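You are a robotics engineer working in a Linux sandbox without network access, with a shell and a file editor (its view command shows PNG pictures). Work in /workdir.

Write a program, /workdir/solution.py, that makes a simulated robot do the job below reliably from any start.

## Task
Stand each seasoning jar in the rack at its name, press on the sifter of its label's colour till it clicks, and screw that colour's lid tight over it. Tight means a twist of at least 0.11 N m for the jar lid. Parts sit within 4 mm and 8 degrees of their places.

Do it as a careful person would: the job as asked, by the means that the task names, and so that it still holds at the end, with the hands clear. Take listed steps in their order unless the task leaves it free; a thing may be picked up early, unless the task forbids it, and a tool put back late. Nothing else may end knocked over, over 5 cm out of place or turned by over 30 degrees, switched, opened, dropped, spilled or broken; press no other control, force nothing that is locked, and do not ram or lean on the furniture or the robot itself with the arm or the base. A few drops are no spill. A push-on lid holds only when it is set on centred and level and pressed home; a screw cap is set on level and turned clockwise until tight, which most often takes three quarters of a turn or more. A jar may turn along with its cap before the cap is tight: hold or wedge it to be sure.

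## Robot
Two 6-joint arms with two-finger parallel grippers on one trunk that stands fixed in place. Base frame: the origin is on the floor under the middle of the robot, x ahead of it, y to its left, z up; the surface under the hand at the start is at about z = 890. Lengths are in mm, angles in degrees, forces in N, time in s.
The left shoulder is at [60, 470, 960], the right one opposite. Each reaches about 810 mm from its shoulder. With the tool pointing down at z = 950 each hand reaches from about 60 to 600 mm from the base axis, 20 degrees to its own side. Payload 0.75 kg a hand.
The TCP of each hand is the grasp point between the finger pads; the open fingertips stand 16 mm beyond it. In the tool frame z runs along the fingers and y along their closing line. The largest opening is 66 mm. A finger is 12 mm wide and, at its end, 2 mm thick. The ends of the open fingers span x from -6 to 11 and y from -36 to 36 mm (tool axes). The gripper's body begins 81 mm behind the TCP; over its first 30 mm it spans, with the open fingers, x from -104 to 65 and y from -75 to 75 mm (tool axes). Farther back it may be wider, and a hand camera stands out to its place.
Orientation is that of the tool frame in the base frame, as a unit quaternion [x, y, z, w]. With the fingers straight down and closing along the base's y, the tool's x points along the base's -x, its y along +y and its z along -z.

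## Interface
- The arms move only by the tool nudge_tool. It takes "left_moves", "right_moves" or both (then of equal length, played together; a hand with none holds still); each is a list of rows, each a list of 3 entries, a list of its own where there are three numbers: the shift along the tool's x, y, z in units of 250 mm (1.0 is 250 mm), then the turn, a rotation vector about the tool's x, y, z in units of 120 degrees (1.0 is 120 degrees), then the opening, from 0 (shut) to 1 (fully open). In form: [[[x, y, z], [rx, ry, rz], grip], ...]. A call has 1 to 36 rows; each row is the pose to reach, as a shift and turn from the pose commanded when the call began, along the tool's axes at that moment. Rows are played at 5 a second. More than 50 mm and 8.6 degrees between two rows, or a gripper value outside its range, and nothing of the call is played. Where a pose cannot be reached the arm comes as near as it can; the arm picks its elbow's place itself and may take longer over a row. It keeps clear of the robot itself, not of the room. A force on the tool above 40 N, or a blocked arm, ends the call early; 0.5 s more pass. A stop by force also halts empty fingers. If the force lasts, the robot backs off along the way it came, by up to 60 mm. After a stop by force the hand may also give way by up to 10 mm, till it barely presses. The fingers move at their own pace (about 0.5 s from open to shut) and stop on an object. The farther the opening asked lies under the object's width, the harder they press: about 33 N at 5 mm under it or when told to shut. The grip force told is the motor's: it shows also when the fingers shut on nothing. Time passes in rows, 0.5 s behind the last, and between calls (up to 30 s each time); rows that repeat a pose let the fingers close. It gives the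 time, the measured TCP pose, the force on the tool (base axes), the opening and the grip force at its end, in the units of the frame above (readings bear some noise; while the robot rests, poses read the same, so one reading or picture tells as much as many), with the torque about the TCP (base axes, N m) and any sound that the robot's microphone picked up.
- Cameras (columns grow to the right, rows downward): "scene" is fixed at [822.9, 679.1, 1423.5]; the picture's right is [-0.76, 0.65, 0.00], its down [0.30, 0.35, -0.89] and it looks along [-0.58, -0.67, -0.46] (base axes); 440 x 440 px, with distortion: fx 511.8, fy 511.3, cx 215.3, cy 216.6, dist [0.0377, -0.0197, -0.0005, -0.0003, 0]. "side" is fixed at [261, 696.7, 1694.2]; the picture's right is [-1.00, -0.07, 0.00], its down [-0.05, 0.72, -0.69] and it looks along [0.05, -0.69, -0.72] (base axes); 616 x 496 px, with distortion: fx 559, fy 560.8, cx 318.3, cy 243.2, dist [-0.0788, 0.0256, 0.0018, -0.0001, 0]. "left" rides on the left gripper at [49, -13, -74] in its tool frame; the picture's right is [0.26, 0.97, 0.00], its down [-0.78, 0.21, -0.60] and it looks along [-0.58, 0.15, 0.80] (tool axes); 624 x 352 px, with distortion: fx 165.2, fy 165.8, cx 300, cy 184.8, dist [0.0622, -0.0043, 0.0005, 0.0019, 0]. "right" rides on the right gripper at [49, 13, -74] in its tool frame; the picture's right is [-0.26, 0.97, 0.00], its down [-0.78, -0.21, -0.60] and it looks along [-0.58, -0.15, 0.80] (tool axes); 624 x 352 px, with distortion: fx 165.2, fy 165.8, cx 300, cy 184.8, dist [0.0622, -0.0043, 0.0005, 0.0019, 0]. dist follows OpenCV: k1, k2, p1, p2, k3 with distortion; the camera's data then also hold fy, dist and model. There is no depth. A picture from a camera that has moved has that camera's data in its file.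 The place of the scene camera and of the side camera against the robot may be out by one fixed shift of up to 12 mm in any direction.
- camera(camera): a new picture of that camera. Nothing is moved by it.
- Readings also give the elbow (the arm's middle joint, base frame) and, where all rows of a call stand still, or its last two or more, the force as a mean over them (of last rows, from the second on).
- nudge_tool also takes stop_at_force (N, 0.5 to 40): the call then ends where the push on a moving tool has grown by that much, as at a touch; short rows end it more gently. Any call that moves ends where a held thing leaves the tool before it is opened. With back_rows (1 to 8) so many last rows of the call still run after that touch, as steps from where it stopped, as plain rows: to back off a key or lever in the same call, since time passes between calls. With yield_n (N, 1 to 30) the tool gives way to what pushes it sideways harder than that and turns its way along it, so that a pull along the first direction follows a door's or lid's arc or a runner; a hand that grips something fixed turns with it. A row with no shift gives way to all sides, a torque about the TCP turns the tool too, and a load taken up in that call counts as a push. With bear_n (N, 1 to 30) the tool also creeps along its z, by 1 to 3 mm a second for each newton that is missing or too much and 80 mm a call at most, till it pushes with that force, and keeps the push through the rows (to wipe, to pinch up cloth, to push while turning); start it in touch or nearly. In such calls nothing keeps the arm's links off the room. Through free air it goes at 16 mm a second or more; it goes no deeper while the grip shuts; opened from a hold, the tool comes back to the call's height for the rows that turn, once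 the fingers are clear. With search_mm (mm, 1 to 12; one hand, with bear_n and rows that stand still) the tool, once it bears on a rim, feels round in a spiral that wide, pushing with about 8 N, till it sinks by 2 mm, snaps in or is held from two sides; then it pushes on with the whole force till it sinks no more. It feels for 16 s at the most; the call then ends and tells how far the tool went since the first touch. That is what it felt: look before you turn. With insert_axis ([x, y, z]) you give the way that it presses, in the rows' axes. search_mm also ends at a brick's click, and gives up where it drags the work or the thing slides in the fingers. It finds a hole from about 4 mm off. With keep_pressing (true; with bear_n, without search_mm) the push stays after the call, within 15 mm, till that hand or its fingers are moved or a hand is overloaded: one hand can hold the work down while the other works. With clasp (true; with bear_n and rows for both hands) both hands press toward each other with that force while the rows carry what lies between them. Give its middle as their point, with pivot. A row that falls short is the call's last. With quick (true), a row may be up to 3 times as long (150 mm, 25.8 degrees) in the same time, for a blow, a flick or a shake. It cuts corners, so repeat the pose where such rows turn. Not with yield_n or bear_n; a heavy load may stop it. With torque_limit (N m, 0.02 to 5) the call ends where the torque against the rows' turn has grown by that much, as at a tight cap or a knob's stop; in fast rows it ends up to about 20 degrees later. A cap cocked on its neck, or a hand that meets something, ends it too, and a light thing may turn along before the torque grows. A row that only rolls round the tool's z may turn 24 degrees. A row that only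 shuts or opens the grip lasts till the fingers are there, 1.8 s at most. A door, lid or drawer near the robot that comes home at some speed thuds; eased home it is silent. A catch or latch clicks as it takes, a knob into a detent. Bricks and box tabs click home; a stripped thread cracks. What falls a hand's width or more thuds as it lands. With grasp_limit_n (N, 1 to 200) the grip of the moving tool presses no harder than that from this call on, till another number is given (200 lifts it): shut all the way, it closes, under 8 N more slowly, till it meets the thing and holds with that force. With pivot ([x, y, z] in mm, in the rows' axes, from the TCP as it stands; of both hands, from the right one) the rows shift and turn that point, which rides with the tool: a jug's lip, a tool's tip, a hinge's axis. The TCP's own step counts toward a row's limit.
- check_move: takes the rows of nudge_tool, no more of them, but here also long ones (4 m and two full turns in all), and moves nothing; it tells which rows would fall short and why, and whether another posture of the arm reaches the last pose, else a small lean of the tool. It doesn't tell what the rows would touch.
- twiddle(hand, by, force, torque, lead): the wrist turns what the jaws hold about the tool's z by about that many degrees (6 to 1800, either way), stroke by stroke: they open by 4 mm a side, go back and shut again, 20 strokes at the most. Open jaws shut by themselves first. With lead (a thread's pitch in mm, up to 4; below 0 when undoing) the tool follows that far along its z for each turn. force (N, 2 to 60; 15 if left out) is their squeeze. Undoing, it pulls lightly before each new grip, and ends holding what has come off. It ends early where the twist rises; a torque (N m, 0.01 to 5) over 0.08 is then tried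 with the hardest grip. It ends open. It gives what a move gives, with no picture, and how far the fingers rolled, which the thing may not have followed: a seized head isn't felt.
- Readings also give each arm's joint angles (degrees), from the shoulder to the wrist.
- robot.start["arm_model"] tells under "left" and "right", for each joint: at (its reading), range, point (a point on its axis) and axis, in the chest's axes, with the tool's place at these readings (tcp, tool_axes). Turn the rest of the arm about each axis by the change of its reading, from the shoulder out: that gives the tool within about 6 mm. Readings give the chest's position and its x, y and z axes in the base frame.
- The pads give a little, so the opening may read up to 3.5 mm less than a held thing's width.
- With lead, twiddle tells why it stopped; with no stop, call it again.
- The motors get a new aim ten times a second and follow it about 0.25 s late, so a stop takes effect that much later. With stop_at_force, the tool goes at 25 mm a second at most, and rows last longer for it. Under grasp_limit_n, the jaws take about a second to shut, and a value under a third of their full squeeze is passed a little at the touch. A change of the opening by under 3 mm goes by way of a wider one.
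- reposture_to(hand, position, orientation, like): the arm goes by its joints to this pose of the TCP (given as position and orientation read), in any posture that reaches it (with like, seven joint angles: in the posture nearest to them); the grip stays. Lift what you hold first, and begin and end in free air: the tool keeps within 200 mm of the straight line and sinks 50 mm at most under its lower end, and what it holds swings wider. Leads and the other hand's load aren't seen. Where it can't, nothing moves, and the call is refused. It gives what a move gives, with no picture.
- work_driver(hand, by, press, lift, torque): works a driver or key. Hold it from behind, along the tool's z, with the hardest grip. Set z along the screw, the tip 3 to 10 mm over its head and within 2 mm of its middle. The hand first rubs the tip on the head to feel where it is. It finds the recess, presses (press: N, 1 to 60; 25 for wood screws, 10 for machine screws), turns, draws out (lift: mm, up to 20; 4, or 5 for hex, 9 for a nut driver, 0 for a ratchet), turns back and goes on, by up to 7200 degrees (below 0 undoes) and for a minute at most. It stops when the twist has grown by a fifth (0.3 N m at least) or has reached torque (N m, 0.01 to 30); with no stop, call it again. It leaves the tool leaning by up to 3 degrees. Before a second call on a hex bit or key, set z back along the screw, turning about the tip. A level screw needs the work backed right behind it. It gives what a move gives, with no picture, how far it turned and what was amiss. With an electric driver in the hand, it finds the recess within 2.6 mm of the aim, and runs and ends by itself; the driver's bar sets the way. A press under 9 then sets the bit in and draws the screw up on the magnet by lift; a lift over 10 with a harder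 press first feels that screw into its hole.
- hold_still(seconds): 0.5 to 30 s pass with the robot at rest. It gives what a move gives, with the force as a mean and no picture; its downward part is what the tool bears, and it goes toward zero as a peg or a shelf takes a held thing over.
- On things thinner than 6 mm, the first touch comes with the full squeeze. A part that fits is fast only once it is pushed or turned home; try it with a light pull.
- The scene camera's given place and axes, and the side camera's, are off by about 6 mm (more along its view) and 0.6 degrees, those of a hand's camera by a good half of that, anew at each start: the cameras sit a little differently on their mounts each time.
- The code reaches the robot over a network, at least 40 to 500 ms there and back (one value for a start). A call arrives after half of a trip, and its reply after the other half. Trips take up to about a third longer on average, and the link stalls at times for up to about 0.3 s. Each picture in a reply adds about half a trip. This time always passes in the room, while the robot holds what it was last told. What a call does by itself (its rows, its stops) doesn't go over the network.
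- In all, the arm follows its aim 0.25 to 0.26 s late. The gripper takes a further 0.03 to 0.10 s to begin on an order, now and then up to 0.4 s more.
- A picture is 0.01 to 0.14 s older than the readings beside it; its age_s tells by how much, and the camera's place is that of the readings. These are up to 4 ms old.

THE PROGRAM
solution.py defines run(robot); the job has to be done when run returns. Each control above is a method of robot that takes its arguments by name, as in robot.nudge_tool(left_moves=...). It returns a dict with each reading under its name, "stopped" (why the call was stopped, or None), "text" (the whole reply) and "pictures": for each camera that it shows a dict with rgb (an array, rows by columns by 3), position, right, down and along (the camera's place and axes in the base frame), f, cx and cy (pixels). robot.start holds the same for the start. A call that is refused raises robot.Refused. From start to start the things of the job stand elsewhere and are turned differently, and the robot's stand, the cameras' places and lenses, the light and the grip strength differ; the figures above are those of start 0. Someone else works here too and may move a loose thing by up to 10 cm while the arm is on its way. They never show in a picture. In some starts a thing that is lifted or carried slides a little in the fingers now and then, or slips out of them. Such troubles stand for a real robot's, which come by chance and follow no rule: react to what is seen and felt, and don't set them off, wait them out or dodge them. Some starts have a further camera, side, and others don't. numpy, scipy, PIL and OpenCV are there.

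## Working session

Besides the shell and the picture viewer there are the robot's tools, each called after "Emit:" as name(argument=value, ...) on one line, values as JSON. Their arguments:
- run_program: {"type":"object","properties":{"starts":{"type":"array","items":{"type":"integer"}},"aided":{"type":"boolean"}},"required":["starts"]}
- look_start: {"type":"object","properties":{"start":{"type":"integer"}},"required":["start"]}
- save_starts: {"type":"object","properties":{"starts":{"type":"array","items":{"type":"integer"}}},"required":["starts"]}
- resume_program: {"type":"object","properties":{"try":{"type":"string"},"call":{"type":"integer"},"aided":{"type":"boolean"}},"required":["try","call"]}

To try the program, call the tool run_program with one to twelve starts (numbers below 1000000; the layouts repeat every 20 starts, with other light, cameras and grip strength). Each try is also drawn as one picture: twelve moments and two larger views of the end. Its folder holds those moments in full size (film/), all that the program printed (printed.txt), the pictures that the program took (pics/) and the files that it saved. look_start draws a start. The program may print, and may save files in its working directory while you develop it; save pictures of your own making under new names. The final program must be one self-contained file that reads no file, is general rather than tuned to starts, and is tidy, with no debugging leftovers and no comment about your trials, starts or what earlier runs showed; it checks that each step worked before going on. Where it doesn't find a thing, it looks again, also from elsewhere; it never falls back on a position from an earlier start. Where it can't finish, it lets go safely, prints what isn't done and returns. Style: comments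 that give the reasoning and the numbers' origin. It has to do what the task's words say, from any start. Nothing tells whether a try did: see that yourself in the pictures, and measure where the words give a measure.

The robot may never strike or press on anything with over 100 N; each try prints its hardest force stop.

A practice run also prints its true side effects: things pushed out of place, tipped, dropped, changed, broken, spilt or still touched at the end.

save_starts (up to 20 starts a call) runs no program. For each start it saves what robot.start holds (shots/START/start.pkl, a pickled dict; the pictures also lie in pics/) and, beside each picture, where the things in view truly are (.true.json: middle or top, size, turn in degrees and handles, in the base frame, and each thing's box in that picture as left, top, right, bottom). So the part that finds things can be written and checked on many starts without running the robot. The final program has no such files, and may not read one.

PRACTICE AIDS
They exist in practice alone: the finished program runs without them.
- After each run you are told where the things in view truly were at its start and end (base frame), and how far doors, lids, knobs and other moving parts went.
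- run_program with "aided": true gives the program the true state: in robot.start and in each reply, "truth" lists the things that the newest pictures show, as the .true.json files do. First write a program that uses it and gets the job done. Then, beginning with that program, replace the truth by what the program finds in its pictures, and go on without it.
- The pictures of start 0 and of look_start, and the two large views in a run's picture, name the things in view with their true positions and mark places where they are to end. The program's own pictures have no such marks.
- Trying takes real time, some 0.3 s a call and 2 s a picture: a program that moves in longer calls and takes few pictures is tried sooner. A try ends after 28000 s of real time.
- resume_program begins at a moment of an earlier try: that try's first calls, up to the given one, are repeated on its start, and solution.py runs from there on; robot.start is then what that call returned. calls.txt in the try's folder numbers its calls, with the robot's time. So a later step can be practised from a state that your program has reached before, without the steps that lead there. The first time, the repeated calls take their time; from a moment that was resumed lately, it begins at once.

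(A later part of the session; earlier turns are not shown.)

```bash
cd /workdir; cat dev/v0.py; cat ov.txt
```

```text
import numpy as np, cv2, pickle
from lib0 import *
from scipy.spatial import ConvexHull
A0=np.arctan2(59.55,300); L1=np.hypot(59.55,300); L2=300.; L3=199.7
def rz(a): c,s=np.cos(a),np.sin(a); return np.array([[c,-s,0],[s,c,0],[0,0,1.]])
def ry(a): c,s=np.cos(a),np.sin(a); return np.array([[c,0,s],[0,1.,0],[-s,0,c]])
def fk(h,q,full=False):
    R1=rz(q[0]); s=SH[h]; e=s+L1*(R1@ry(q[1]+A0))[:,2]; Rf=R1@ry(q[1]+q[2]); w=e+L2*Rf[:,2]
    R4=Rf@rz(q[3]); R=R4@ry(q[4])@rz(q[5]); p=w+L3*R[:,2]
    if full: return p,R,np.array([s,s,e,w,w,w]),np.array([R1[:,2],R1[:,1],R1[:,1],Rf[:,2],R4[:,1],R[:,2]])
    return p,R
def ik(h,p,R):
    w=p-L3*R[:,2]-SH[h]; d=np.linalg.norm(w); q1=np.arctan2(w[1],w[0])
    b=np.arccos(np.clip((d*d-L1*L1-L2*L2)/(2*L1*L2),-1,1))
    up=np.arctan2(np.hypot(w[0],w[1]),w[2])-np.arctan2(L2*np.sin(b),L1+L2*np.cos(b))
    M=(rz(q1)@ry(up+b)).T@R
    return np.array([q1,up-A0,b+A0,np.arctan2(M[1,2],M[0,2]),np.arccos(np.clip(M[2,2],-1,1)),np.arctan2(M[2,1],-M[2,0])])
HUE={'red':1.,'yellow':46.,'green':125.,'blue':217.}
class View:
    def __init__(s,pic):
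        s.p=np.array(pic['position'],float); R=np.array([pic['right'],pic['down'],pic['along']]).T
        u,_,vt=np.linalg.svd(R); s.R=u@vt
        s.f=np.array([pic['f'],pic['fy']]); s.c=np.array([pic['cx'],pic['cy']]); s.k=np.array(pic['dist'])
        s.raw=pic['rgb']; im=s.raw.astype(np.float32)/255; s.h,s.w=im.shape[:2]
        px=im[::3,::3].reshape(-1,3); mx=px.max(1); sat=1-px.min(1)/(mx+1e-6)
        ok=(sat<.35)&(mx<.95)&(mx>.3); white=np.median(px[ok]/mx[ok,None],0); s.level=np.percentile(mx[ok],60)
        s.im=im/(white*s.level).astype(np.float32)
        hsv=cv2.cvtColor(s.im,cv2.COLOR_RGB2HSV); s.hsv=hsv
        chroma=hsv[...,1]*hsv[...,2]/(hsv[...,2]+.08)
        s.F={c:(chroma*np.exp(-(((hsv[...,0]-h+180)%360-180)/{'red':18,'yellow':14,'green':40,'blue':35}[c])**4)).astype(np.float32) for c,h in HUE.items()}
        s.F['dark']=-np.log(s.im[...,2]+.05)*.4
    def project(s,X):
        Y=(X-s.p)@s.R; z=np.maximum(Y[...,2:],1e-3); x=Y[...,:2]/z
        r2=(x*x).sum(-1,keepdims=True); x=x*np.minimum(1,2.6/np.sqrt(r2+1e-12)); r2=np.minimum(r2,2.6**2)
        k1,k2,p1,p2,k3=s.k; a,b=x[...,:1],x[...,1:]
        t=np.concatenate([2*p1*a*b+p2*(r2+2*a*a),p1*(r2+2*b*b)+2*p2*a*b],-1)
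        return (x*(1+r2*(k1+r2*(k2+r2*k3)))+t)*s.f+s.c
    def inside(s,uv,m=3): return (uv[...,0]>m)&(uv[...,0]<s.w-1-m)&(uv[...,1]>m)&(uv[...,1]<s.h-1-m)
def sample(im,uv):
    uv=uv.astype(np.float32); 
    if uv.ndim==2: return cv2.remap(im,uv[:,None],None,cv2.INTER_LINEAR,borderMode=cv2.BORDER_REPLICATE)[:,0]
    return cv2.remap(im,uv,None,cv2.INTER_LINEAR,borderMode=cv2.BORDER_REPLICATE)
def seg(a,b,out,step,trim=1.5):
    a,b=np.array(a,float),np.array(b,float); L=np.linalg.norm(b-a); t=(b-a)/L; n=max(2,int((L-2*trim)/step))
    X=a+np.linspace(trim,L-trim,n)[:,None]*t
    return X,np.tile(t*(L-2*trim)/n,(n,1)),np.tile(np.array(out,float),(n,1))
def rect(c,u,v,step,sides=(0,1,2,3)):
    c,u,v=[np.array(x,float) for x in (c,u,v)]; un,vn=u/np.linalg.norm(u),v/np.linalg.norm(v)
    S=[seg(c+u-v,c+u+v,un,step),seg(c-u-v,c-u+v,-un,step),seg(c-u+v,c+u+v,vn,step),seg(c-u-v,c+u-v,-vn,step)]
    return cat([S[i] for i in sides])
def cat(S): return tuple(np.concatenate(x) for x in zip(*S))
def circle(r,z,step):
    n=max(16,int(2*np.pi*r/step)); a=np.arange(n)*2*np.pi/n; N=np.stack([np.cos(a),np.sin(a),0*a],1)
    return N*r+[0,0,z],np.stack([-N[:,1],N[:,0],0*a],1)*2*np.pi*r/n,N
def sel(e,m): return tuple(x[m] for x in e)
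def cyl_outline(r,z0,z1,eye,step,bottom=True):
    top=circle(r,z1,step); bot=circle(r,z0,step); front=((eye-top[0])*top[2]).sum(1)>0
    S=[sel(top,~front)]+([sel(bot,front)] if bottom else [])
    d=np.hypot(*eye[:2])
    if d>r*1.05:
        for sg in (-1,1):
            a=np.arctan2(eye[1],eye[0])+sg*np.arccos(r/d); n=np.array([np.cos(a),np.sin(a),0])
            S.append(seg(n*r+[0,0,z0],n*r+[0,0,z1],n,step,1))
    return cat(S)
def hull(P):
    E=np.unique(ConvexHull(P).equations.round(6),axis=0); return E
def boxp(lo,hi): return np.array([[x,y,z] for x in (lo[0],hi[0]) for y in (lo[1],hi[1]) for z in (lo[2],hi[2])],float)
def cylp(r,z0,z1): return np.concatenate([circle(r,z,1e9)[0] for z in (z0,z1)])
def blocked(E,eye,X,grow=0):
    a=E[:,:3]@eye+E[:,3]-grow; d=(X-eye)@E[:,:3].T; d=np.where(np.abs(d)<1e-9,1e-9,d); t=-a/d
    t0=np.where(d<0,t,-9).max(1); t1=np.where(d>0,t,9).min(1)
    return (t0<t1)&(t0<1)&(t1>0)
G=dict(lid_r=23.,lid_h=27.,sif_r=18.,sif_h=11.,pitch=72.,pock=23.,pock_v=9.,lab_u=31.,lab_w=9.,lab_v=-29.,lab_z=28.2)
class Thing:
    def __init__(s,kind,colour,p,yaw):
        s.kind,s.colour=kind,colour; s.p=np.array(p,float); s.R=Rz(yaw)
        s.solids=[hull(P) for P in {'lid':[cylp(23,0,27)],'sifter':[cylp(18,0,11)],'rack':[boxp((-146,-42,0),(146,42,28))],'jar':[boxp((-22,-22,0),(22,22,58)),cylp(17,58,78)]}[kind]]
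    def edges(s,eye,step):
        if s.kind=='lid': return [(s.colour,cyl_outline(G['lid_r'],0,G['lid_h'],eye,step))]
        if s.kind=='sifter': return [(s.colour,cyl_outline(G['sif_r'],0,G['sif_h'],eye,step))]
        if s.kind=='rack':
            out=[]
            for i,c in enumerate(HUE):
                u=(i-1.5)*G['pitch']
                out.append((c,rect((u,G['lab_v'],G['lab_z']),(G['lab_u'],0,0),(0,G['lab_w'],0),step)))
                out.append(('dark',rect((u,G['pock_v'],28),(G['pock'],0,0),(0,G['pock'],0),step)))
            return out
        return []
MOUNT={}
def mount(h):
    s=1 if h=='left' else -1
    return np.array([49,-13*s,-74.])
def find_edges(v,F,uv,n,reach):
    t=np.arange(-reach-2.5,reach+2.51,.5); P=uv[:,None]+t[None,:,None]*n[:,None]
    f=sample(F,P); k=2
    g=(f[:,:-2*k]-f[:,2*k:])[:,3:-3]; tt=t[k+3:-k-3]
    i=np.argmax(g*np.exp(-.5*(tt/(reach*.8+.5))**2),1); r=np.arange(len(uv)); d=tt[i]; con=g[r,i]
    w=np.arange(-2.5,2.6,.5)
    for _ in range(2):
        C=sample(v.im,uv[:,None]+(d[:,None]+w)[...,None]*n[:,None])
        a=C[:,:2].mean(1); b=C[:,-2:].mean(1); e=a-b; e2=(e*e).sum(1)+1e-6
        al=((C[:,1:-1]-b[:,None])*e[:,None]).sum(2)/e2[:,None]
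        sh=(al.sum(1)-.5*(al[:,0]+al[:,-1]))*.5-2
        d=d+np.clip(sh,-1,1)
    ok=(con>.12)&(np.abs(sh)<.3)&(e2>.08**2)&v.inside(uv+d[:,None]*n)
    return d,ok
def measure(v,th,others,reach,hide=None):
    eye=(v.p-th.p)@th.R; dist=np.linalg.norm(eye)
    step=float(np.clip(dist/v.f[0]*1.5,1.2,4)); out=[]
    for c,(X,T,N) in th.edges(eye,step):
        Xl=X; X=X@th.R.T+th.p; uv=v.project(X); ok=v.inside(uv)&(((X-v.p)@v.R[:,2])>5)
        for o in others:
            if o is th or not ok.any(): continue
            for E in o.solids: ok&=~blocked(E,(v.p-o.p)@o.R,(X-o.p)@o.R,1.5)
        if hide is not None: ok&=sample(hide,uv)<.01
        if ok.sum()<2: continue
        X,T,N,uv,Xl=X[ok],T[ok]@th.R.T,N[ok]@th.R.T,uv[ok],Xl[ok]
        J=(v.project(X[:,None]+.05*np.eye(3))-uv[:,None])/.05
        t=np.einsum('ni,nij->nj',T,J); ln=np.linalg.norm(t,axis=1)+1e-9; n=np.stack([t[:,1],-t[:,0]],1)/ln[:,None]
        n*=np.sign((np.einsum('ni,nij->nj',N,J)*n).sum(1))[:,None]
        d,ok=find_edges(v,v.F[c],uv,n,reach); g=np.einsum('nij,nj->ni',J,n)
        out.append(dict(th=th,c=c,X=X,Xl=Xl,N=N,g=g,d=d,ok=ok,w=np.minimum(1,ln/3),uv=uv,n=n))
    return out
def fit_cam(v,things,hide,reaches=(6,4,3,2,2),prior=(8,.06)):
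    p0,R0=v.p.copy(),v.R.copy()
    for reach in reaches:
        M=[m for t in things for m in measure(v,t,things,reach,hide)]
        if not M: return None
        X,g,d,w,ok=[np.concatenate([m[k] for m in M]) for k in ('X','g','d','w','ok')]
        J=-np.hstack([g,np.cross(X-v.p,g)]); Pi=np.diag([prior[0]**-2]*3+[prior[1]**-2]*3)
        e=np.r_[v.p-p0,lg(v.R@R0.T)]; x=np.zeros(6)
        for it in range(6):
            r=d-J@x; sc=max(.4,reach/(2+it)); W=w*ok/(1+(r/sc)**2)**2/.4**2
            H=J.T@(J*W[:,None])+Pi; x=np.linalg.solve(H,J.T@(W*d)-Pi@e)
        v.p=v.p+x[:3]; v.R=rv(x[3:])@v.R
    inl=ok&(np.abs(r)<1)
    return dict(n=int(inl.sum()),frac=inl.sum()/len(ok),rms=np.sqrt(np.mean(r[inl]**2)) if inl.any() else 9,cov=np.linalg.inv(H),M=M)
def finger_mask(v):
    m=((v.hsv[...,2]<.38)&(v.hsv[...,1]<.3)).astype(np.uint8)
    m=cv2.morphologyEx(m,cv2.MORPH_OPEN,np.ones((3,3)))
    return m
def draw(v,M,k=2):
    im=cv2.resize(v.raw[...,::-1],None,fx=k,fy=k,interpolation=cv2.INTER_CUBIC)
    for m in M:
        for uv,ok,d in zip(m['uv'],m['ok'],m['d']):
            x,y=np.round((uv+.5)*k-.5).astype(int); im[y,x]=(0,255,0) if ok and abs(d)<1 else (255,0,255)
    return im
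def world(truth,cols):
    T=[]; n={'jar lid':0,'jar sifter':0}
    for t in truth:
        p=list(t['centre'][:2])+[890]
        if t['name']=='seasoning rack': T.append(Thing('rack',None,p,t['yaw']))
        elif t['name'] in n:
            T.append(Thing(t['name'][4:],list(HUE)[n[t['name']]],p,0)); n[t['name']]+=1
        elif t['name'].endswith(' jar'): T.append(Thing('jar',{'chil':'red','sesa':'yellow','seaw':'green','sea ':'blue'}[t['name'][:4]],p,t['yaw']))
    return T
def coarse(v,things,hide,span=8):
    pts={c:[] for c in HUE}
    for t in things:
        if t.kind=='rack':
            for i,c in enumerate(HUE): pts[c]+=[t.p+t.R@np.array([(i-1.5)*72+u,-29+w,28]) for u in (-27,-14,0,14,27) for w in (-6,6)]
        elif t.kind!='jar':
            r,z=(19,27) if t.kind=='lid' else (15,11); pts[t.colour]+=list(circle(r,z,1e9)[0][::2]+t.p)
    F={c:cv2.GaussianBlur(v.F[c],(0,0),2) for c in HUE}; pts={c:np.array(p) for c,p in pts.items()}
    rng=np.random.default_rng(0); p0,R0=v.p,v.R
    def score(x):
        v.p=p0+x[:3]; v.R=rv(x[3:])@R0; s=0
        for c in HUE:
            uv=v.project(pts[c]); s+=(sample(F[c],uv)*v.inside(uv)).sum()
        return s-.1*((x/sd)**2).sum()
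    sd=np.array([6,6,8]+[np.radians(span/2)]*3); mu=np.zeros(6); C=np.diag(sd**2)
    for it in range(7):
        X=rng.multivariate_normal(mu,C,160 if it<2 else 60); S=np.array([score(x) for x in X]); E=X[np.argsort(-S)[:14]]
        mu=E.mean(0); C=.7*np.cov(E.T)+.25*C
    score(mu)
== 0 [('scene', (440, 440), 512), ('right', (352, 624), 165), ('left', (352, 624), 165), ('side', (496, 616), 559)] [396.3, 470.0, 1100.1] [306.0, -177.5, 1106.4] [0.1, 0.0, 960.0]
    cereal bowl [590.0, -180.0, 921.0] [130.0, 128.0, 62.0] -90.0 [890.0, 952.0]
    chilli jar [443.0, 215.0, 929.0] [44.0, 44.0, 78.0] 124.0 [890.0, 968.0]
    jar lid [342.0, -243.0, 904.0] [46.0, 46.0, 27.0] 75.0 [890.0, 917.0]
    jar lid [351.0, -388.0, 904.0] [46.0, 46.0, 27.0] 124.0 [890.0, 917.0]
    jar lid [428.0, -314.0, 904.0] [46.0, 46.0, 27.0] 103.0 [890.0, 917.0]
    jar lid [466.0, -209.0, 904.0] [46.0, 46.0, 27.0] -31.0 [890.0, 917.0]
    jar sifter [327.0, -150.0, 896.0] [36.0, 36.0, 11.0] 1.0 [890.0, 901.0]
    jar sifter [339.0, 0.0, 896.0] [36.0, 36.0, 11.0] 7.0 [890.0, 901.0]
    jar sifter [344.0, -75.0, 896.0] [36.0, 36.0, 11.0] -99.0 [890.0, 901.0]
    jar sifter [350.0, 134.0, 896.0] [36.0, 36.0, 11.0] 35.0 [890.0, 901.0]
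    kitchen scale tare button [554.0, -45.0, 909.0] None None None
    sea salt jar [308.0, 219.0, 929.0] [44.0, 44.0, 78.0] 67.0 [890.0, 968.0]
    seasoning rack [447.0, -4.0, 904.0] [292.0, 84.0, 28.0] -89.0 [890.0, 918.0]
    seaweed jar [440.0, 344.0, 929.0] [44.0, 44.0, 78.0] 161.0 [890.0, 968.0]
    sesame jar [342.0, 308.0, 929.0] [44.0, 44.0, 78.0] 76.0 [890.0, 968.0]
    teaspoon [520.0, 250.0, 897.0] [140.0, 29.0, 14.0] -90.0 [890.0, 904.0]
== 1 [('scene', (440, 440), 500), ('right', (352, 624), 165), ('left', (352, 624), 165), ('side', (496, 616), 533)] [269.4, 106.1, 1106.1] [306.2, -177.7, 1106.4] [-0.1, -0.0, 960.0]
    cereal bowl [640.0, -180.0, 921.0] [130.0, 128.0, 62.0] -90.0 [890.0, 952.0]
    chilli jar [426.0, 238.0, 929.0] [44.0, 44.0, 78.0] -58.0 [890.0, 968.0]
    jar lid [407.0, -147.0, 904.0] [46.0, 46.0, 27.0] -84.0 [890.0, 917.0]
    jar lid [448.0, -232.0, 904.0] [46.0, 46.0, 27.0] -119.0 [890.0, 917.0]
    jar lid [518.0, -352.0, 904.0] [46.0, 46.0, 27.0] -10.0 [890.0, 917.0]
    jar lid [529.0, -188.0, 904.0] [46.0, 46.0, 27.0] 154.0 [890.0, 917.0]
    jar sifter [335.0, -166.0, 896.0] [36.0, 36.0, 11.0] 110.0 [890.0, 901.0]
    jar sifter [336.0, 114.0, 896.0] [36.0, 36.0, 11.0] -90.0 [890.0, 901.0]
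    jar sifter [370.0, -15.0, 896.0] [36.0, 36.0, 11.0] 119.0 [890.0, 901.0]
    jar sifter [395.0, 71.0, 896.0] [36.0, 36.0, 11.0] -136.0 [890.0, 901.0]
    kitchen scale tare button [604.0, -45.0, 909.0] None None None
    sea salt jar [349.0, 187.0, 929.0] [44.0, 44.0, 78.0] 156.0 [890.0, 968.0]
    seasoning rack [500.0, 16.0, 904.0] [292.0, 84.0, 28.0] -93.0 [890.0, 918.0]
    seaweed jar [508.0, 306.0, 929.0] [44.0, 44.0, 78.0] -27.0 [890.0, 968.0]
    sesame jar [428.0, 328.0, 929.0] [44.0, 44.0, 78.0] 49.0 [890.0, 968.0]
    teaspoon [570.0, 250.0, 897.0] [140.0, 29.0, 14.0] -90.0 [890.0, 904.0]
== 2 [('scene', (440, 440), 540), ('right', (352, 624), 165), ('left', (352, 624), 165), ('side', (496, 616), 631)] [263.4, 121.1, 1106.6] [264.1, -116.7, 1106.6] [0.1, 0.0, 960.0]
    cereal bowl [590.0, -130.0, 921.0] [130.0, 128.0, 62.0] -90.0 [890.0, 952.0]
    chilli jar [442.0, 314.0, 929.0] [44.0, 44.0, 78.0] 29.0 [890.0, 968.0]
    jar lid [342.0, -216.0, 904.0] [46.0, 46.0, 27.0] 57.0 [890.0, 917.0]
    jar lid [367.0, -328.0, 904.0] [46.0, 46.0, 27.0] -157.0 [890.0, 917.0]
    jar lid [375.0, -101.0, 904.0] [46.0, 46.0, 27.0] 88.0 [890.0, 917.0]
    jar lid [474.0, -111.0, 904.0] [46.0, 46.0, 27.0] -72.0 [890.0, 917.0]
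    jar sifter [293.0, -70.0, 896.0] [36.0, 36.0, 11.0] -68.0 [890.0, 901.0]
    jar sifter [321.0, 137.0, 896.0] [36.0, 36.0, 11.0] -128.0 [890.0, 901.0]
    jar sifter [324.0, 5.0, 896.0] [36.0, 36.0, 11.0] -167.0 [890.0, 901.0]
    jar sifter [338.0, 68.0, 896.0] [36.0, 36.0, 11.0] 88.0 [890.0, 901.0]
    kitchen scale tare button [554.0, 5.0, 909.0] None None None
    sea salt jar [323.0, 333.0, 929.0] [44.0, 44.0, 78.0] -92.0 [890.0, 968.0]
    seasoning rack [425.0, 107.0, 904.0] [292.0, 84.0, 28.0] -94.0 [890.0, 918.0]
    seaweed jar [513.0, 417.0, 929.0] [44.0, 44.0, 78.0] -164.0 [890.0, 968.0]
    sesame jar [327.0, 404.0, 929.0] [44.0, 44.0, 78.0] -127.0 [890.0, 968.0]
    teaspoon [520.0, 300.0, 897.0] [140.0, 29.0, 14.0] -90.0 [890.0, 904.0]
== 3 [('scene', (440, 440), 525), ('right', (352, 624), 165), ('left', (352, 624), 165), ('side', (496, 616), 519)] [395.7, 471.6, 1099.3] [295.2, -195.6, 1107.2] [-0.1, -0.1, 960.0]
    cereal bowl [640.0, -230.0, 921.0] [130.0, 128.0, 62.0] -90.0 [890.0, 952.0]
    chilli jar [446.0, 195.0, 929.0] [44.0, 44.0, 78.0] -54.0 [890.0, 968.0]
    jar lid [408.0, -235.0, 904.0] [46.0, 46.0, 27.0] 110.0 [890.0, 917.0]
    jar lid [412.0, -339.0, 904.0] [46.0, 46.0, 27.0] 147.0 [890.0, 917.0]
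    jar lid [477.0, -452.0, 904.0] [46.0, 46.0, 27.0] -146.0 [890.0, 917.0]
    jar lid [501.0, -237.0, 904.0] [46.0, 46.0, 27.0] 34.0 [890.0, 917.0]
    jar sifter [352.0, -8.0, 896.0] [36.0, 36.0, 11.0] 171.0 [890.0, 901.0]
    jar sifter [353.0, -146.0, 896.0] [36.0, 36.0, 11.0] -79.0 [890.0, 901.0]
< truncated lines 236-327 >
...), 165), ('side', (496, 616), 622)] [281.4, 69.4, 1105.4] [355.6, -277.8, 1107.2] [0.1, 0.1, 960.1]
    cereal bowl [640.0, -230.0, 921.0] [130.0, 128.0, 62.0] -90.0 [890.0, 952.0]
    chilli jar [510.0, 216.0, 929.0] [44.0, 44.0, 78.0] -5.0 [890.0, 968.0]
    jar lid [346.0, -255.0, 904.0] [46.0, 46.0, 27.0] -20.0 [890.0, 917.0]
    jar lid [373.0, -408.0, 904.0] [46.0, 46.0, 27.0] 77.0 [890.0, 917.0]
    jar lid [425.0, -260.0, 904.0] [46.0, 46.0, 27.0] 23.0 [890.0, 917.0]
    jar lid [490.0, -342.0, 904.0] [46.0, 46.0, 27.0] 171.0 [890.0, 917.0]
    jar sifter [338.0, 1.0, 896.0] [36.0, 36.0, 11.0] 131.0 [890.0, 901.0]
    jar sifter [359.0, 76.0, 896.0] [36.0, 36.0, 11.0] 85.0 [890.0, 901.0]
    jar sifter [374.0, -77.0, 896.0] [36.0, 36.0, 11.0] -111.0 [890.0, 901.0]
    jar sifter [378.0, -158.0, 896.0] [36.0, 36.0, 11.0] -63.0 [890.0, 901.0]
    kitchen scale tare button [604.0, -95.0, 909.0] None None None
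    mug [630.0, -430.0, 937.0] [116.0, 78.0, 95.0] 110.0 [890.0, 985.0]
    sea salt jar [345.0, 209.0, 929.0] [44.0, 44.0, 78.0] 8.0 [890.0, 968.0]
    seasoning rack [469.0, -18.0, 904.0] [292.0, 84.0, 28.0] -92.0 [890.0, 918.0]
    seaweed jar [446.0, 316.0, 929.0] [44.0, 44.0, 78.0] 159.0 [890.0, 968.0]
    sesame jar [417.0, 177.0, 929.0] [44.0, 44.0, 78.0] 50.0 [890.0, 968.0]
== 10 [('scene', (440, 440), 461), ('right', (352, 624), 165), ('left', (352, 624), 165), ('side', (496, 616), 631)] [300.1, 468.7, 1149.0] [270.2, -230.1, 1155.2] [0.1, -0.1, 960.1]
    cereal bowl [640.0, -230.0, 921.0] [130.0, 128.0, 62.0] -90.0 [890.0, 952.0]
    chilli jar [430.0, 205.0, 929.0] [44.0, 44.0, 78.0] -82.0 [890.0, 968.0]
    jar lid [371.0, -395.0, 904.0] [46.0, 46.0, 27.0] -167.0 [890.0, 917.0]
    jar lid [429.0, -234.0, 904.0] [46.0, 46.0, 27.0] -142.0 [890.0, 917.0]
    jar lid [473.0, -325.0, 904.0] [46.0, 46.0, 27.0] 112.0 [890.0, 917.0]
    jar lid [524.0, -240.0, 904.0] [46.0, 46.0, 27.0] 156.0 [890.0, 917.0]
    jar sifter [349.0, 73.0, 896.0] [36.0, 36.0, 11.0] 151.0 [890.0, 901.0]
    jar sifter [350.0, -166.0, 896.0] [36.0, 36.0, 11.0] 69.0 [890.0, 901.0]
    jar sifter [360.0, -102.0, 896.0] [36.0, 36.0, 11.0] 66.0 [890.0, 901.0]
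    jar sifter [369.0, -20.0, 896.0] [36.0, 36.0, 11.0] -20.0 [890.0, 901.0]
    kitchen scale tare button [604.0, -95.0, 909.0] None None None
    sea salt jar [359.0, 150.0, 929.0] [44.0, 44.0, 78.0] 41.0 [890.0, 968.0]
    seasoning rack [472.0, 9.0, 904.0] [292.0, 84.0, 28.0] -81.0 [890.0, 918.0]
    seaweed jar [502.0, 261.0, 929.0] [44.0, 44.0, 78.0] -131.0 [890.0, 968.0]
    sesame jar [368.0, 314.0, 929.0] [44.0, 44.0, 78.0] 100.0 [890.0, 968.0]
== 11 [('scene', (440, 440), 594), ('right', (352, 624), 165), ('left', (352, 624), 165), ('side', (496, 616), 459)] [259.0, 131.1, 1106.7] [272.7, -96.6, 1105.8] [0.1, -0.0, 959.9]
    chilli jar [507.0, 297.0, 929.0] [44.0, 44.0, 78.0] -15.0 [890.0, 968.0]
    jar lid [466.0, -136.0, 904.0] [46.0, 46.0, 27.0] -82.0 [890.0, 917.0]
    jar lid [545.0, -205.0, 904.0] [46.0, 46.0, 27.0] 176.0 [890.0, 917.0]
    jar lid [552.0, -295.0, 904.0] [46.0, 46.0, 27.0] -98.0 [890.0, 917.0]
    jar lid [557.0, -105.0, 904.0] [46.0, 46.0, 27.0] -80.0 [890.0, 917.0]
    jar sifter [414.0, 265.0, 896.0] [36.0, 36.0, 11.0] -21.0 [890.0, 901.0]
    jar sifter [430.0, -5.0, 896.0] [36.0, 36.0, 11.0] 92.0 [890.0, 901.0]
    jar sifter [437.0, 192.0, 896.0] [36.0, 36.0, 11.0] -79.0 [890.0, 901.0]
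    jar sifter [456.0, 93.0, 896.0] [36.0, 36.0, 11.0] -121.0 [890.0, 901.0]
    kitchen scale tare button [654.0, 55.0, 909.0] None None None
    sea salt jar [422.0, 365.0, 929.0] [44.0, 44.0, 78.0] -104.0 [890.0, 968.0]
    seasoning rack [546.0, 92.0, 904.0] [292.0, 84.0, 28.0] -90.0 [890.0, 918.0]
    seaweed jar [563.0, 424.0, 929.0] [44.0, 44.0, 78.0] 98.0 [890.0, 968.0]
    sesame jar [394.0, 447.0, 929.0] [44.0, 44.0, 78.0] -11.0 [890.0, 968.0]
== 12 [('scene', (440, 440), 530), ('right', (352, 624), 165), ('left', (352, 624), 165), ('side', (496, 616), 631)] [261.4, 126.1, 1106.2] [260.1, -125.6, 1106.6] [-0.1, -0.0, 959.9]
    chilli jar [558.0, 287.0, 929.0] [44.0, 44.0, 78.0] -146.0 [890.0, 968.0]
    jar lid [403.0, -108.0, 904.0] [46.0, 46.0, 27.0] -171.0 [890.0, 917.0]
    jar lid [444.0, -341.0, 904.0] [46.0, 46.0, 27.0] -64.0 [890.0, 917.0]
    jar lid [447.0, -233.0, 904.0] [46.0, 46.0, 27.0] -18.0 [890.0, 917.0]
    jar lid [505.0, -149.0, 904.0] [46.0, 46.0, 27.0] 123.0 [890.0, 917.0]
    jar sifter [406.0, 36.0, 896.0] [36.0, 36.0, 11.0] -82.0 [890.0, 901.0]
    jar sifter [420.0, 90.0, 896.0] [36.0, 36.0, 11.0] -91.0 [890.0, 901.0]
    jar sifter [435.0, 149.0, 896.0] [36.0, 36.0, 11.0] -96.0 [890.0, 901.0]
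    jar sifter [441.0, -37.0, 896.0] [36.0, 36.0, 11.0] -72.0 [890.0, 901.0]
    sea salt jar [440.0, 241.0, 929.0] [44.0, 44.0, 78.0] 127.0 [890.0, 968.0]
    seasoning rack [530.0, 63.0, 904.0] [292.0, 84.0, 28.0] -90.0 [890.0, 918.0]
    seaweed jar [551.0, 409.0, 929.0] [44.0, 44.0, 78.0] 32.0 [890.0, 968.0]
    sesame jar [463.0, 321.0, 929.0] [44.0, 44.0, 78.0] 126.0 [890.0, 968.0]
    teaspoon [620.0, 300.0, 897.0] [140.0, 29.0, 14.0] -90.0 [890.0, 904.0]
== 13 [('scene', (440, 440), 594), ('right', (352, 624), 165), ('left', (352, 624), 165), ('side', (496, 616), 472)] [263.7, 119.3, 1142.6] [303.7, -181.4, 1107.2] [0.1, -0.0, 960.0]
    cereal bowl [590.0, -130.0, 921.0] [130.0, 128.0, 62.0] -90.0 [890.0, 952.0]
    chilli jar [419.0, 281.0, 929.0] [44.0, 44.0, 78.0] 52.0 [890.0, 968.0]
    jar lid [310.0, -274.0, 904.0] [46.0, 46.0, 27.0] -30.0 [890.0, 917.0]
    jar lid [319.0, -150.0, 904.0] [46.0, 46.0, 27.0] -101.0 [890.0, 917.0]
    jar lid [459.0, -268.0, 904.0] [46.0, 46.0, 27.0] -133.0 [890.0, 917.0]
    jar lid [468.0, -184.0, 904.0] [46.0, 46.0, 27.0] -140.0 [890.0, 917.0]
    jar sifter [302.0, -64.0, 896.0] [36.0, 36.0, 11.0] -66.0 [890.0, 901.0]
    jar sifter [306.0, 115.0, 896.0] [36.0, 36.0, 11.0] -79.0 [890.0, 901.0]
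    jar sifter [314.0, 206.0, 896.0] [36.0, 36.0, 11.0] 58.0 [890.0, 901.0]
    jar sifter [315.0, 16.0, 896.0] [36.0, 36.0, 11.0] -92.0 [890.0, 901.0]
    kitchen scale tare button [554.0, 5.0, 909.0] None None None
    mug [580.0, -330.0, 937.0] [116.0, 78.0, 95.0] 110.0 [890.0, 985.0]
    sea salt jar [310.0, 284.0, 929.0] [44.0, 44.0, 78.0] 113.0 [890.0, 968.0]
    seasoning rack [414.0, 49.0, 904.0] [292.0, 84.0, 28.0] -95.0 [890.0, 918.0]
    seaweed jar [404.0, 402.0, 929.0] [44.0, 44.0, 78.0] -39.0 [890.0, 968.0]
    sesame jar [314.0, 400.0, 929.0] [44.0, 44.0, 78.0] 109.0 [890.0, 968.0]
== 14 [('scene', (440, 440), 594), ('right', (352, 624), 165), ('left', (352, 624), 165), ('side', (496, 616), 506)] [286.3, 43.9, 1105.5] [306.0, -177.3, 1106.9] [-0.0, -0.0, 960.0]
    cereal bowl [590.0, -180.0, 921.0] [130.0, 128.0, 62.0] -90.0 [890.0, 952.0]
    chilli jar [447.0, 235.0, 929.0] [44.0, 44.0, 78.0] 57.0 [890.0, 968.0]
    jar lid [317.0, -370.0, 904.0] [46.0, 46.0, 27.0] 47.0 [890.0, 917.0]
    jar lid [357.0, -184.0, 904.0] [46.0, 46.0, 27.0] 82.0 [890.0, 917.0]
    jar lid [409.0, -379.0, 904.0] [46.0, 46.0, 27.0] -152.0 [890.0, 917.0]
    jar lid [442.0, -238.0, 904.0] [46.0, 46.0, 27.0] -150.0 [890.0, 917.0]
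    jar sifter [291.0, -161.0, 896.0] [36.0, 36.0, 11.0] 177.0 [890.0, 901.0]
    jar sifter [297.0, -85.0, 896.0] [36.0, 36.0, 11.0] -131.0 [890.0, 901.0]
    jar sifter [310.0, 67.0, 896.0] [36.0, 36.0, 11.0] -119.0 [890.0, 901.0]
    jar sifter [320.0, 139.0, 896.0] [36.0, 36.0, 11.0] -105.0 [890.0, 901.0]
    kitchen scale tare button [554.0, -45.0, 909.0] None None None
    sea salt jar [349.0, 226.0, 929.0] [44.0, 44.0, 78.0] -95.0 [890.0, 968.0]
    seasoning rack [428.0, 24.0, 904.0] [292.0, 84.0, 28.0] -97.0 [890.0, 918.0]
    seaweed jar [462.0, 360.0, 929.0] [44.0, 44.0, 78.0] 87.0 [890.0, 968.0]
    sesame jar [352.0, 358.0, 929.0] [44.0, 44.0, 78.0] -102.0 [890.0, 968.0]
    teaspoon [520.0, 250.0, 897.0] [140.0, 29.0, 14.0] -90.0 [890.0, 904.0]
== 15 [('scene', (440, 440), 485), ('right', (352, 624), 165), ('left', (352, 624), 165), ('side', (496, 616), 631)] [270.9, 101.4, 1106.2] [307.7, -174.9, 1106.4] [-0.0, -0.1, 960.1]
    cereal bowl [640.0, -130.0, 921.0] [130.0, 128.0, 62.0] -90.0 [890.0, 952.0]
    chilli jar [490.0, 281.0, 929.0] [44.0, 44.0, 78.0] -150.0 [890.0, 968.0]
    jar lid [387.0, -194.0, 904.0] [46.0, 46.0, 27.0] -144.0 [890.0, 917.0]
    jar lid [399.0, -292.0, 904.0] [46.0, 46.0, 27.0] -74.0 [890.0, 917.0]
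    jar lid [477.0, -299.0, 904.0] [46.0, 46.0, 27.0] -149.0 [890.0, 917.0]
    jar lid [511.0, -158.0, 904.0] [46.0, 46.0, 27.0] -112.0 [890.0, 917.0]
    jar sifter [310.0, 156.0, 896.0] [36.0, 36.0, 11.0] -136.0 [890.0, 901.0]
    jar sifter [342.0, -123.0, 896.0] [36.0, 36.0, 11.0] -2.0 [890.0, 901.0]
    jar sifter [348.0, -40.0, 896.0] [36.0, 36.0, 11.0] -54.0 [890.0, 901.0]
    jar sifter [354.0, 61.0, 896.0] [36.0, 36.0, 11.0] -119.0 [890.0, 901.0]
    kitchen scale tare button [604.0, 5.0, 909.0] None None None
    sea salt jar [406.0, 256.0, 929.0] [44.0, 44.0, 78.0] -139.0 [890.0, 968.0]
    seasoning rack [473.0, 57.0, 904.0] [292.0, 84.0, 28.0] -83.0 [890.0, 918.0]
    seaweed jar [495.0, 386.0, 929.0] [44.0, 44.0, 78.0] -21.0 [890.0, 968.0]
    sesame jar [425.0, 353.0, 929.0] [44.0, 44.0, 78.0] -6.0 [890.0, 968.0]
    teaspoon [570.0, 300.0, 897.0] [140.0, 29.0, 14.0] -90.0 [890.0, 904.0]
== 16 [('scene', (440, 440), 572), ('right', (352, 624), 165), ('left', (352, 624), 165), ('side', (496, 616), 631)] [286.1, 47.3, 1105.1] [301.2, -185.3, 1106.8] [0.0, 0.1, 960.0]
    cereal bowl [590.0, -180.0, 921.0] [130.0, 128.0, 62.0] -90.0 [890.0, 952.0]
    chilli jar [452.0, 200.0, 929.0] [44.0, 44.0, 78.0] -87.0 [890.0, 968.0]
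    jar lid [349.0, -217.0, 904.0] [46.0, 46.0, 27.0] -24.0 [890.0, 917.0]
    jar lid [372.0, -307.0, 904.0] [46.0, 46.0, 27.0] -166.0 [890.0, 917.0]
    jar lid [465.0, -317.0, 904.0] [46.0, 46.0, 27.0] -173.0 [890.0, 917.0]
    jar lid [471.0, -231.0, 904.0] [46.0, 46.0, 27.0] -33.0 [890.0, 917.0]
    jar sifter [277.0, -139.0, 896.0] [36.0, 36.0, 11.0] -121.0 [890.0, 901.0]
    jar sifter [285.0, 156.0, 896.0] [36.0, 36.0, 11.0] -23.0 [890.0, 901.0]
    jar sifter [297.0, 41.0, 896.0] [36.0, 36.0, 11.0] 170.0 [890.0, 901.0]
    jar sifter [309.0, -71.0, 896.0] [36.0, 36.0, 11.0] -90.0 [890.0, 901.0]
    kitchen scale tare button [554.0, -45.0, 909.0] None None None
    sea salt jar [324.0, 230.0, 929.0] [44.0, 44.0, 78.0] 136.0 [890.0, 968.0]
    seasoning rack [413.0, 10.0, 904.0] [292.0, 84.0, 28.0] -90.0 [890.0, 918.0]
    seaweed jar [450.0, 330.0, 929.0] [44.0, 44.0, 78.0] 91.0 [890.0, 968.0]
    sesame jar [372.0, 305.0, 929.0] [44.0, 44.0, 78.0] 86.0 [890.0, 968.0]
    teaspoon [520.0, 250.0, 897.0] [140.0, 29.0, 14.0] -90.0 [890.0, 904.0]
== 17 [('scene', (440, 440), 567), ('right', (352, 624), 165), ('left', (352, 624), 165), ('side', (496, 616), 631)] [287.3, 38.9, 1106.1] [324.7, -263.9, 1108.5] [0.0, -0.0, 959.8]
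    cereal bowl [590.0, -180.0, 921.0] [130.0, 128.0, 62.0] -90.0 [890.0, 952.0]
    chilli jar [435.0, 193.0, 929.0] [44.0, 44.0, 78.0] 142.0 [890.0, 968.0]
    jar lid [318.0, -242.0, 904.0] [46.0, 46.0, 27.0] -98.0 [890.0, 917.0]
    jar lid [373.0, -376.0, 904.0] [46.0, 46.0, 27.0] -40.0 [890.0, 917.0]
    jar lid [415.0, -230.0, 904.0] [46.0, 46.0, 27.0] 89.0 [890.0, 917.0]
    jar lid [469.0, -368.0, 904.0] [46.0, 46.0, 27.0] -66.0 [890.0, 917.0]
    jar sifter [303.0, 58.0, 896.0] [36.0, 36.0, 11.0] -176.0 [890.0, 901.0]
    jar sifter [306.0, -15.0, 896.0] [36.0, 36.0, 11.0] 50.0 [890.0, 901.0]
    jar sifter [335.0, 137.0, 896.0] [36.0, 36.0, 11.0] 105.0 [890.0, 901.0]
    jar sifter [358.0, 53.0, 896.0] [36.0, 36.0, 11.0] -171.0 [890.0, 901.0]
    kitchen scale tare button [554.0, -45.0, 909.0] None None None
    mug [580.0, -380.0, 937.0] [116.0, 78.0, 95.0] 110.0 [890.0, 985.0]
    sea salt jar [274.0, 184.0, 929.0] [44.0, 44.0, 78.0] -84.0 [890.0, 968.0]
    seasoning rack [446.0, -22.0, 904.0] [292.0, 84.0, 28.0] 90.0 [890.0, 918.0]
    seaweed jar [424.0, 312.0, 929.0] [44.0, 44.0, 78.0] -84.0 [890.0, 968.0]
    sesame jar [300.0, 257.0, 929.0] [44.0, 44.0, 78.0] 48.0 [890.0, 968.0]
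== 18 [('scene', (440, 440), 519), ('right', (352, 624), 165), ('left', (352, 624), 165), ('side', (496, 616), 578)] [285.4, 49.8, 1105.2] [278.5, -219.1, 1157.2] [-0.1, -0.1, 960.0]
    chilli jar [451.0, 155.0, 929.0] [44.0, 44.0, 78.0] -82.0 [890.0, 968.0]
    jar lid [322.0, -291.0, 904.0] [46.0, 46.0, 27.0] -138.0 [890.0, 917.0]
    jar lid [354.0, -382.0, 904.0] [46.0, 46.0, 27.0] -132.0 [890.0, 917.0]
    jar lid [445.0, -402.0, 904.0] [46.0, 46.0, 27.0] 53.0 [890.0, 917.0]
    jar lid [453.0, -306.0, 904.0] [46.0, 46.0, 27.0] -135.0 [890.0, 917.0]
    jar sifter [365.0, -117.0, 896.0] [36.0, 36.0, 11.0] 46.0 [890.0, 901.0]
    jar sifter [365.0, -51.0, 896.0] [36.0, 36.0, 11.0] 17.0 [890.0, 901.0]
    jar sifter [379.0, 20.0, 896.0] [36.0, 36.0, 11.0] -23.0 [890.0, 901.0]
    jar sifter [386.0, -192.0, 896.0] [36.0, 36.0, 11.0] -58.0 [890.0, 901.0]
    kettle switch [663.0, 112.0, 928.0] None None None
    kitchen scale tare button [604.0, -145.0, 909.0] None None None
    sea salt jar [380.0, 106.0, 929.0] [44.0, 44.0, 78.0] -76.0 [890.0, 968.0]
    seasoning rack [484.0, -49.0, 904.0] [292.0, 84.0, 28.0] -85.0 [890.0, 918.0]
    seaweed jar [573.0, 264.0, 929.0] [44.0, 44.0, 78.0] 83.0 [890.0, 968.0]
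    sesame jar [487.0, 240.0, 929.0] [44.0, 44.0, 78.0] -76.0 [890.0, 968.0]
    teaspoon [570.0, 150.0, 897.0] [140.0, 29.0, 14.0] -90.0 [890.0, 904.0]
== 19 [('scene', (440, 440), 498), ('right', (352, 624), 165), ('left', (352, 624), 165), ('side', (496, 616), 558)] [284.4, 55.1, 1105.3] [275.9, -223.5, 1135.7] [-0.0, 0.1, 960.0]
    cereal bowl [640.0, -180.0, 921.0] [130.0, 128.0, 62.0] -90.0 [890.0, 952.0]
    chilli jar [505.0, 181.0, 929.0] [44.0, 44.0, 78.0] -19.0 [890.0, 968.0]
    jar lid [352.0, -335.0, 904.0] [46.0, 46.0, 27.0] -68.0 [890.0, 917.0]
    jar lid [370.0, -260.0, 904.0] [46.0, 46.0, 27.0] 19.0 [890.0, 917.0]
    jar lid [483.0, -382.0, 904.0] [46.0, 46.0, 27.0] -112.0 [890.0, 917.0]
    jar lid [507.0, -232.0, 904.0] [46.0, 46.0, 27.0] 38.0 [890.0, 917.0]
    jar sifter [362.0, 136.0, 896.0] [36.0, 36.0, 11.0] -41.0 [890.0, 901.0]
    jar sifter [365.0, 21.0, 896.0] [36.0, 36.0, 11.0] -171.0 [890.0, 901.0]
    jar sifter [378.0, -116.0, 896.0] [36.0, 36.0, 11.0] 103.0 [890.0, 901.0]
    jar sifter [429.0, 202.0, 896.0] [36.0, 36.0, 11.0] -107.0 [890.0, 901.0]
    kitchen scale tare button [604.0, -45.0, 909.0] None None None
    sea salt jar [325.0, 242.0, 929.0] [44.0, 44.0, 78.0] -95.0 [890.0, 968.0]
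    seasoning rack [485.0, -17.0, 904.0] [292.0, 84.0, 28.0] -88.0 [890.0, 918.0]
    seaweed jar [482.0, 294.0, 929.0] [44.0, 44.0, 78.0] 133.0 [890.0, 968.0]
    sesame jar [394.0, 318.0, 929.0] [44.0, 44.0, 78.0] -112.0 [890.0, 968.0]
    teaspoon [570.0, 250.0, 897.0] [140.0, 29.0, 14.0] -90.0 [890.0, 904.0]
```

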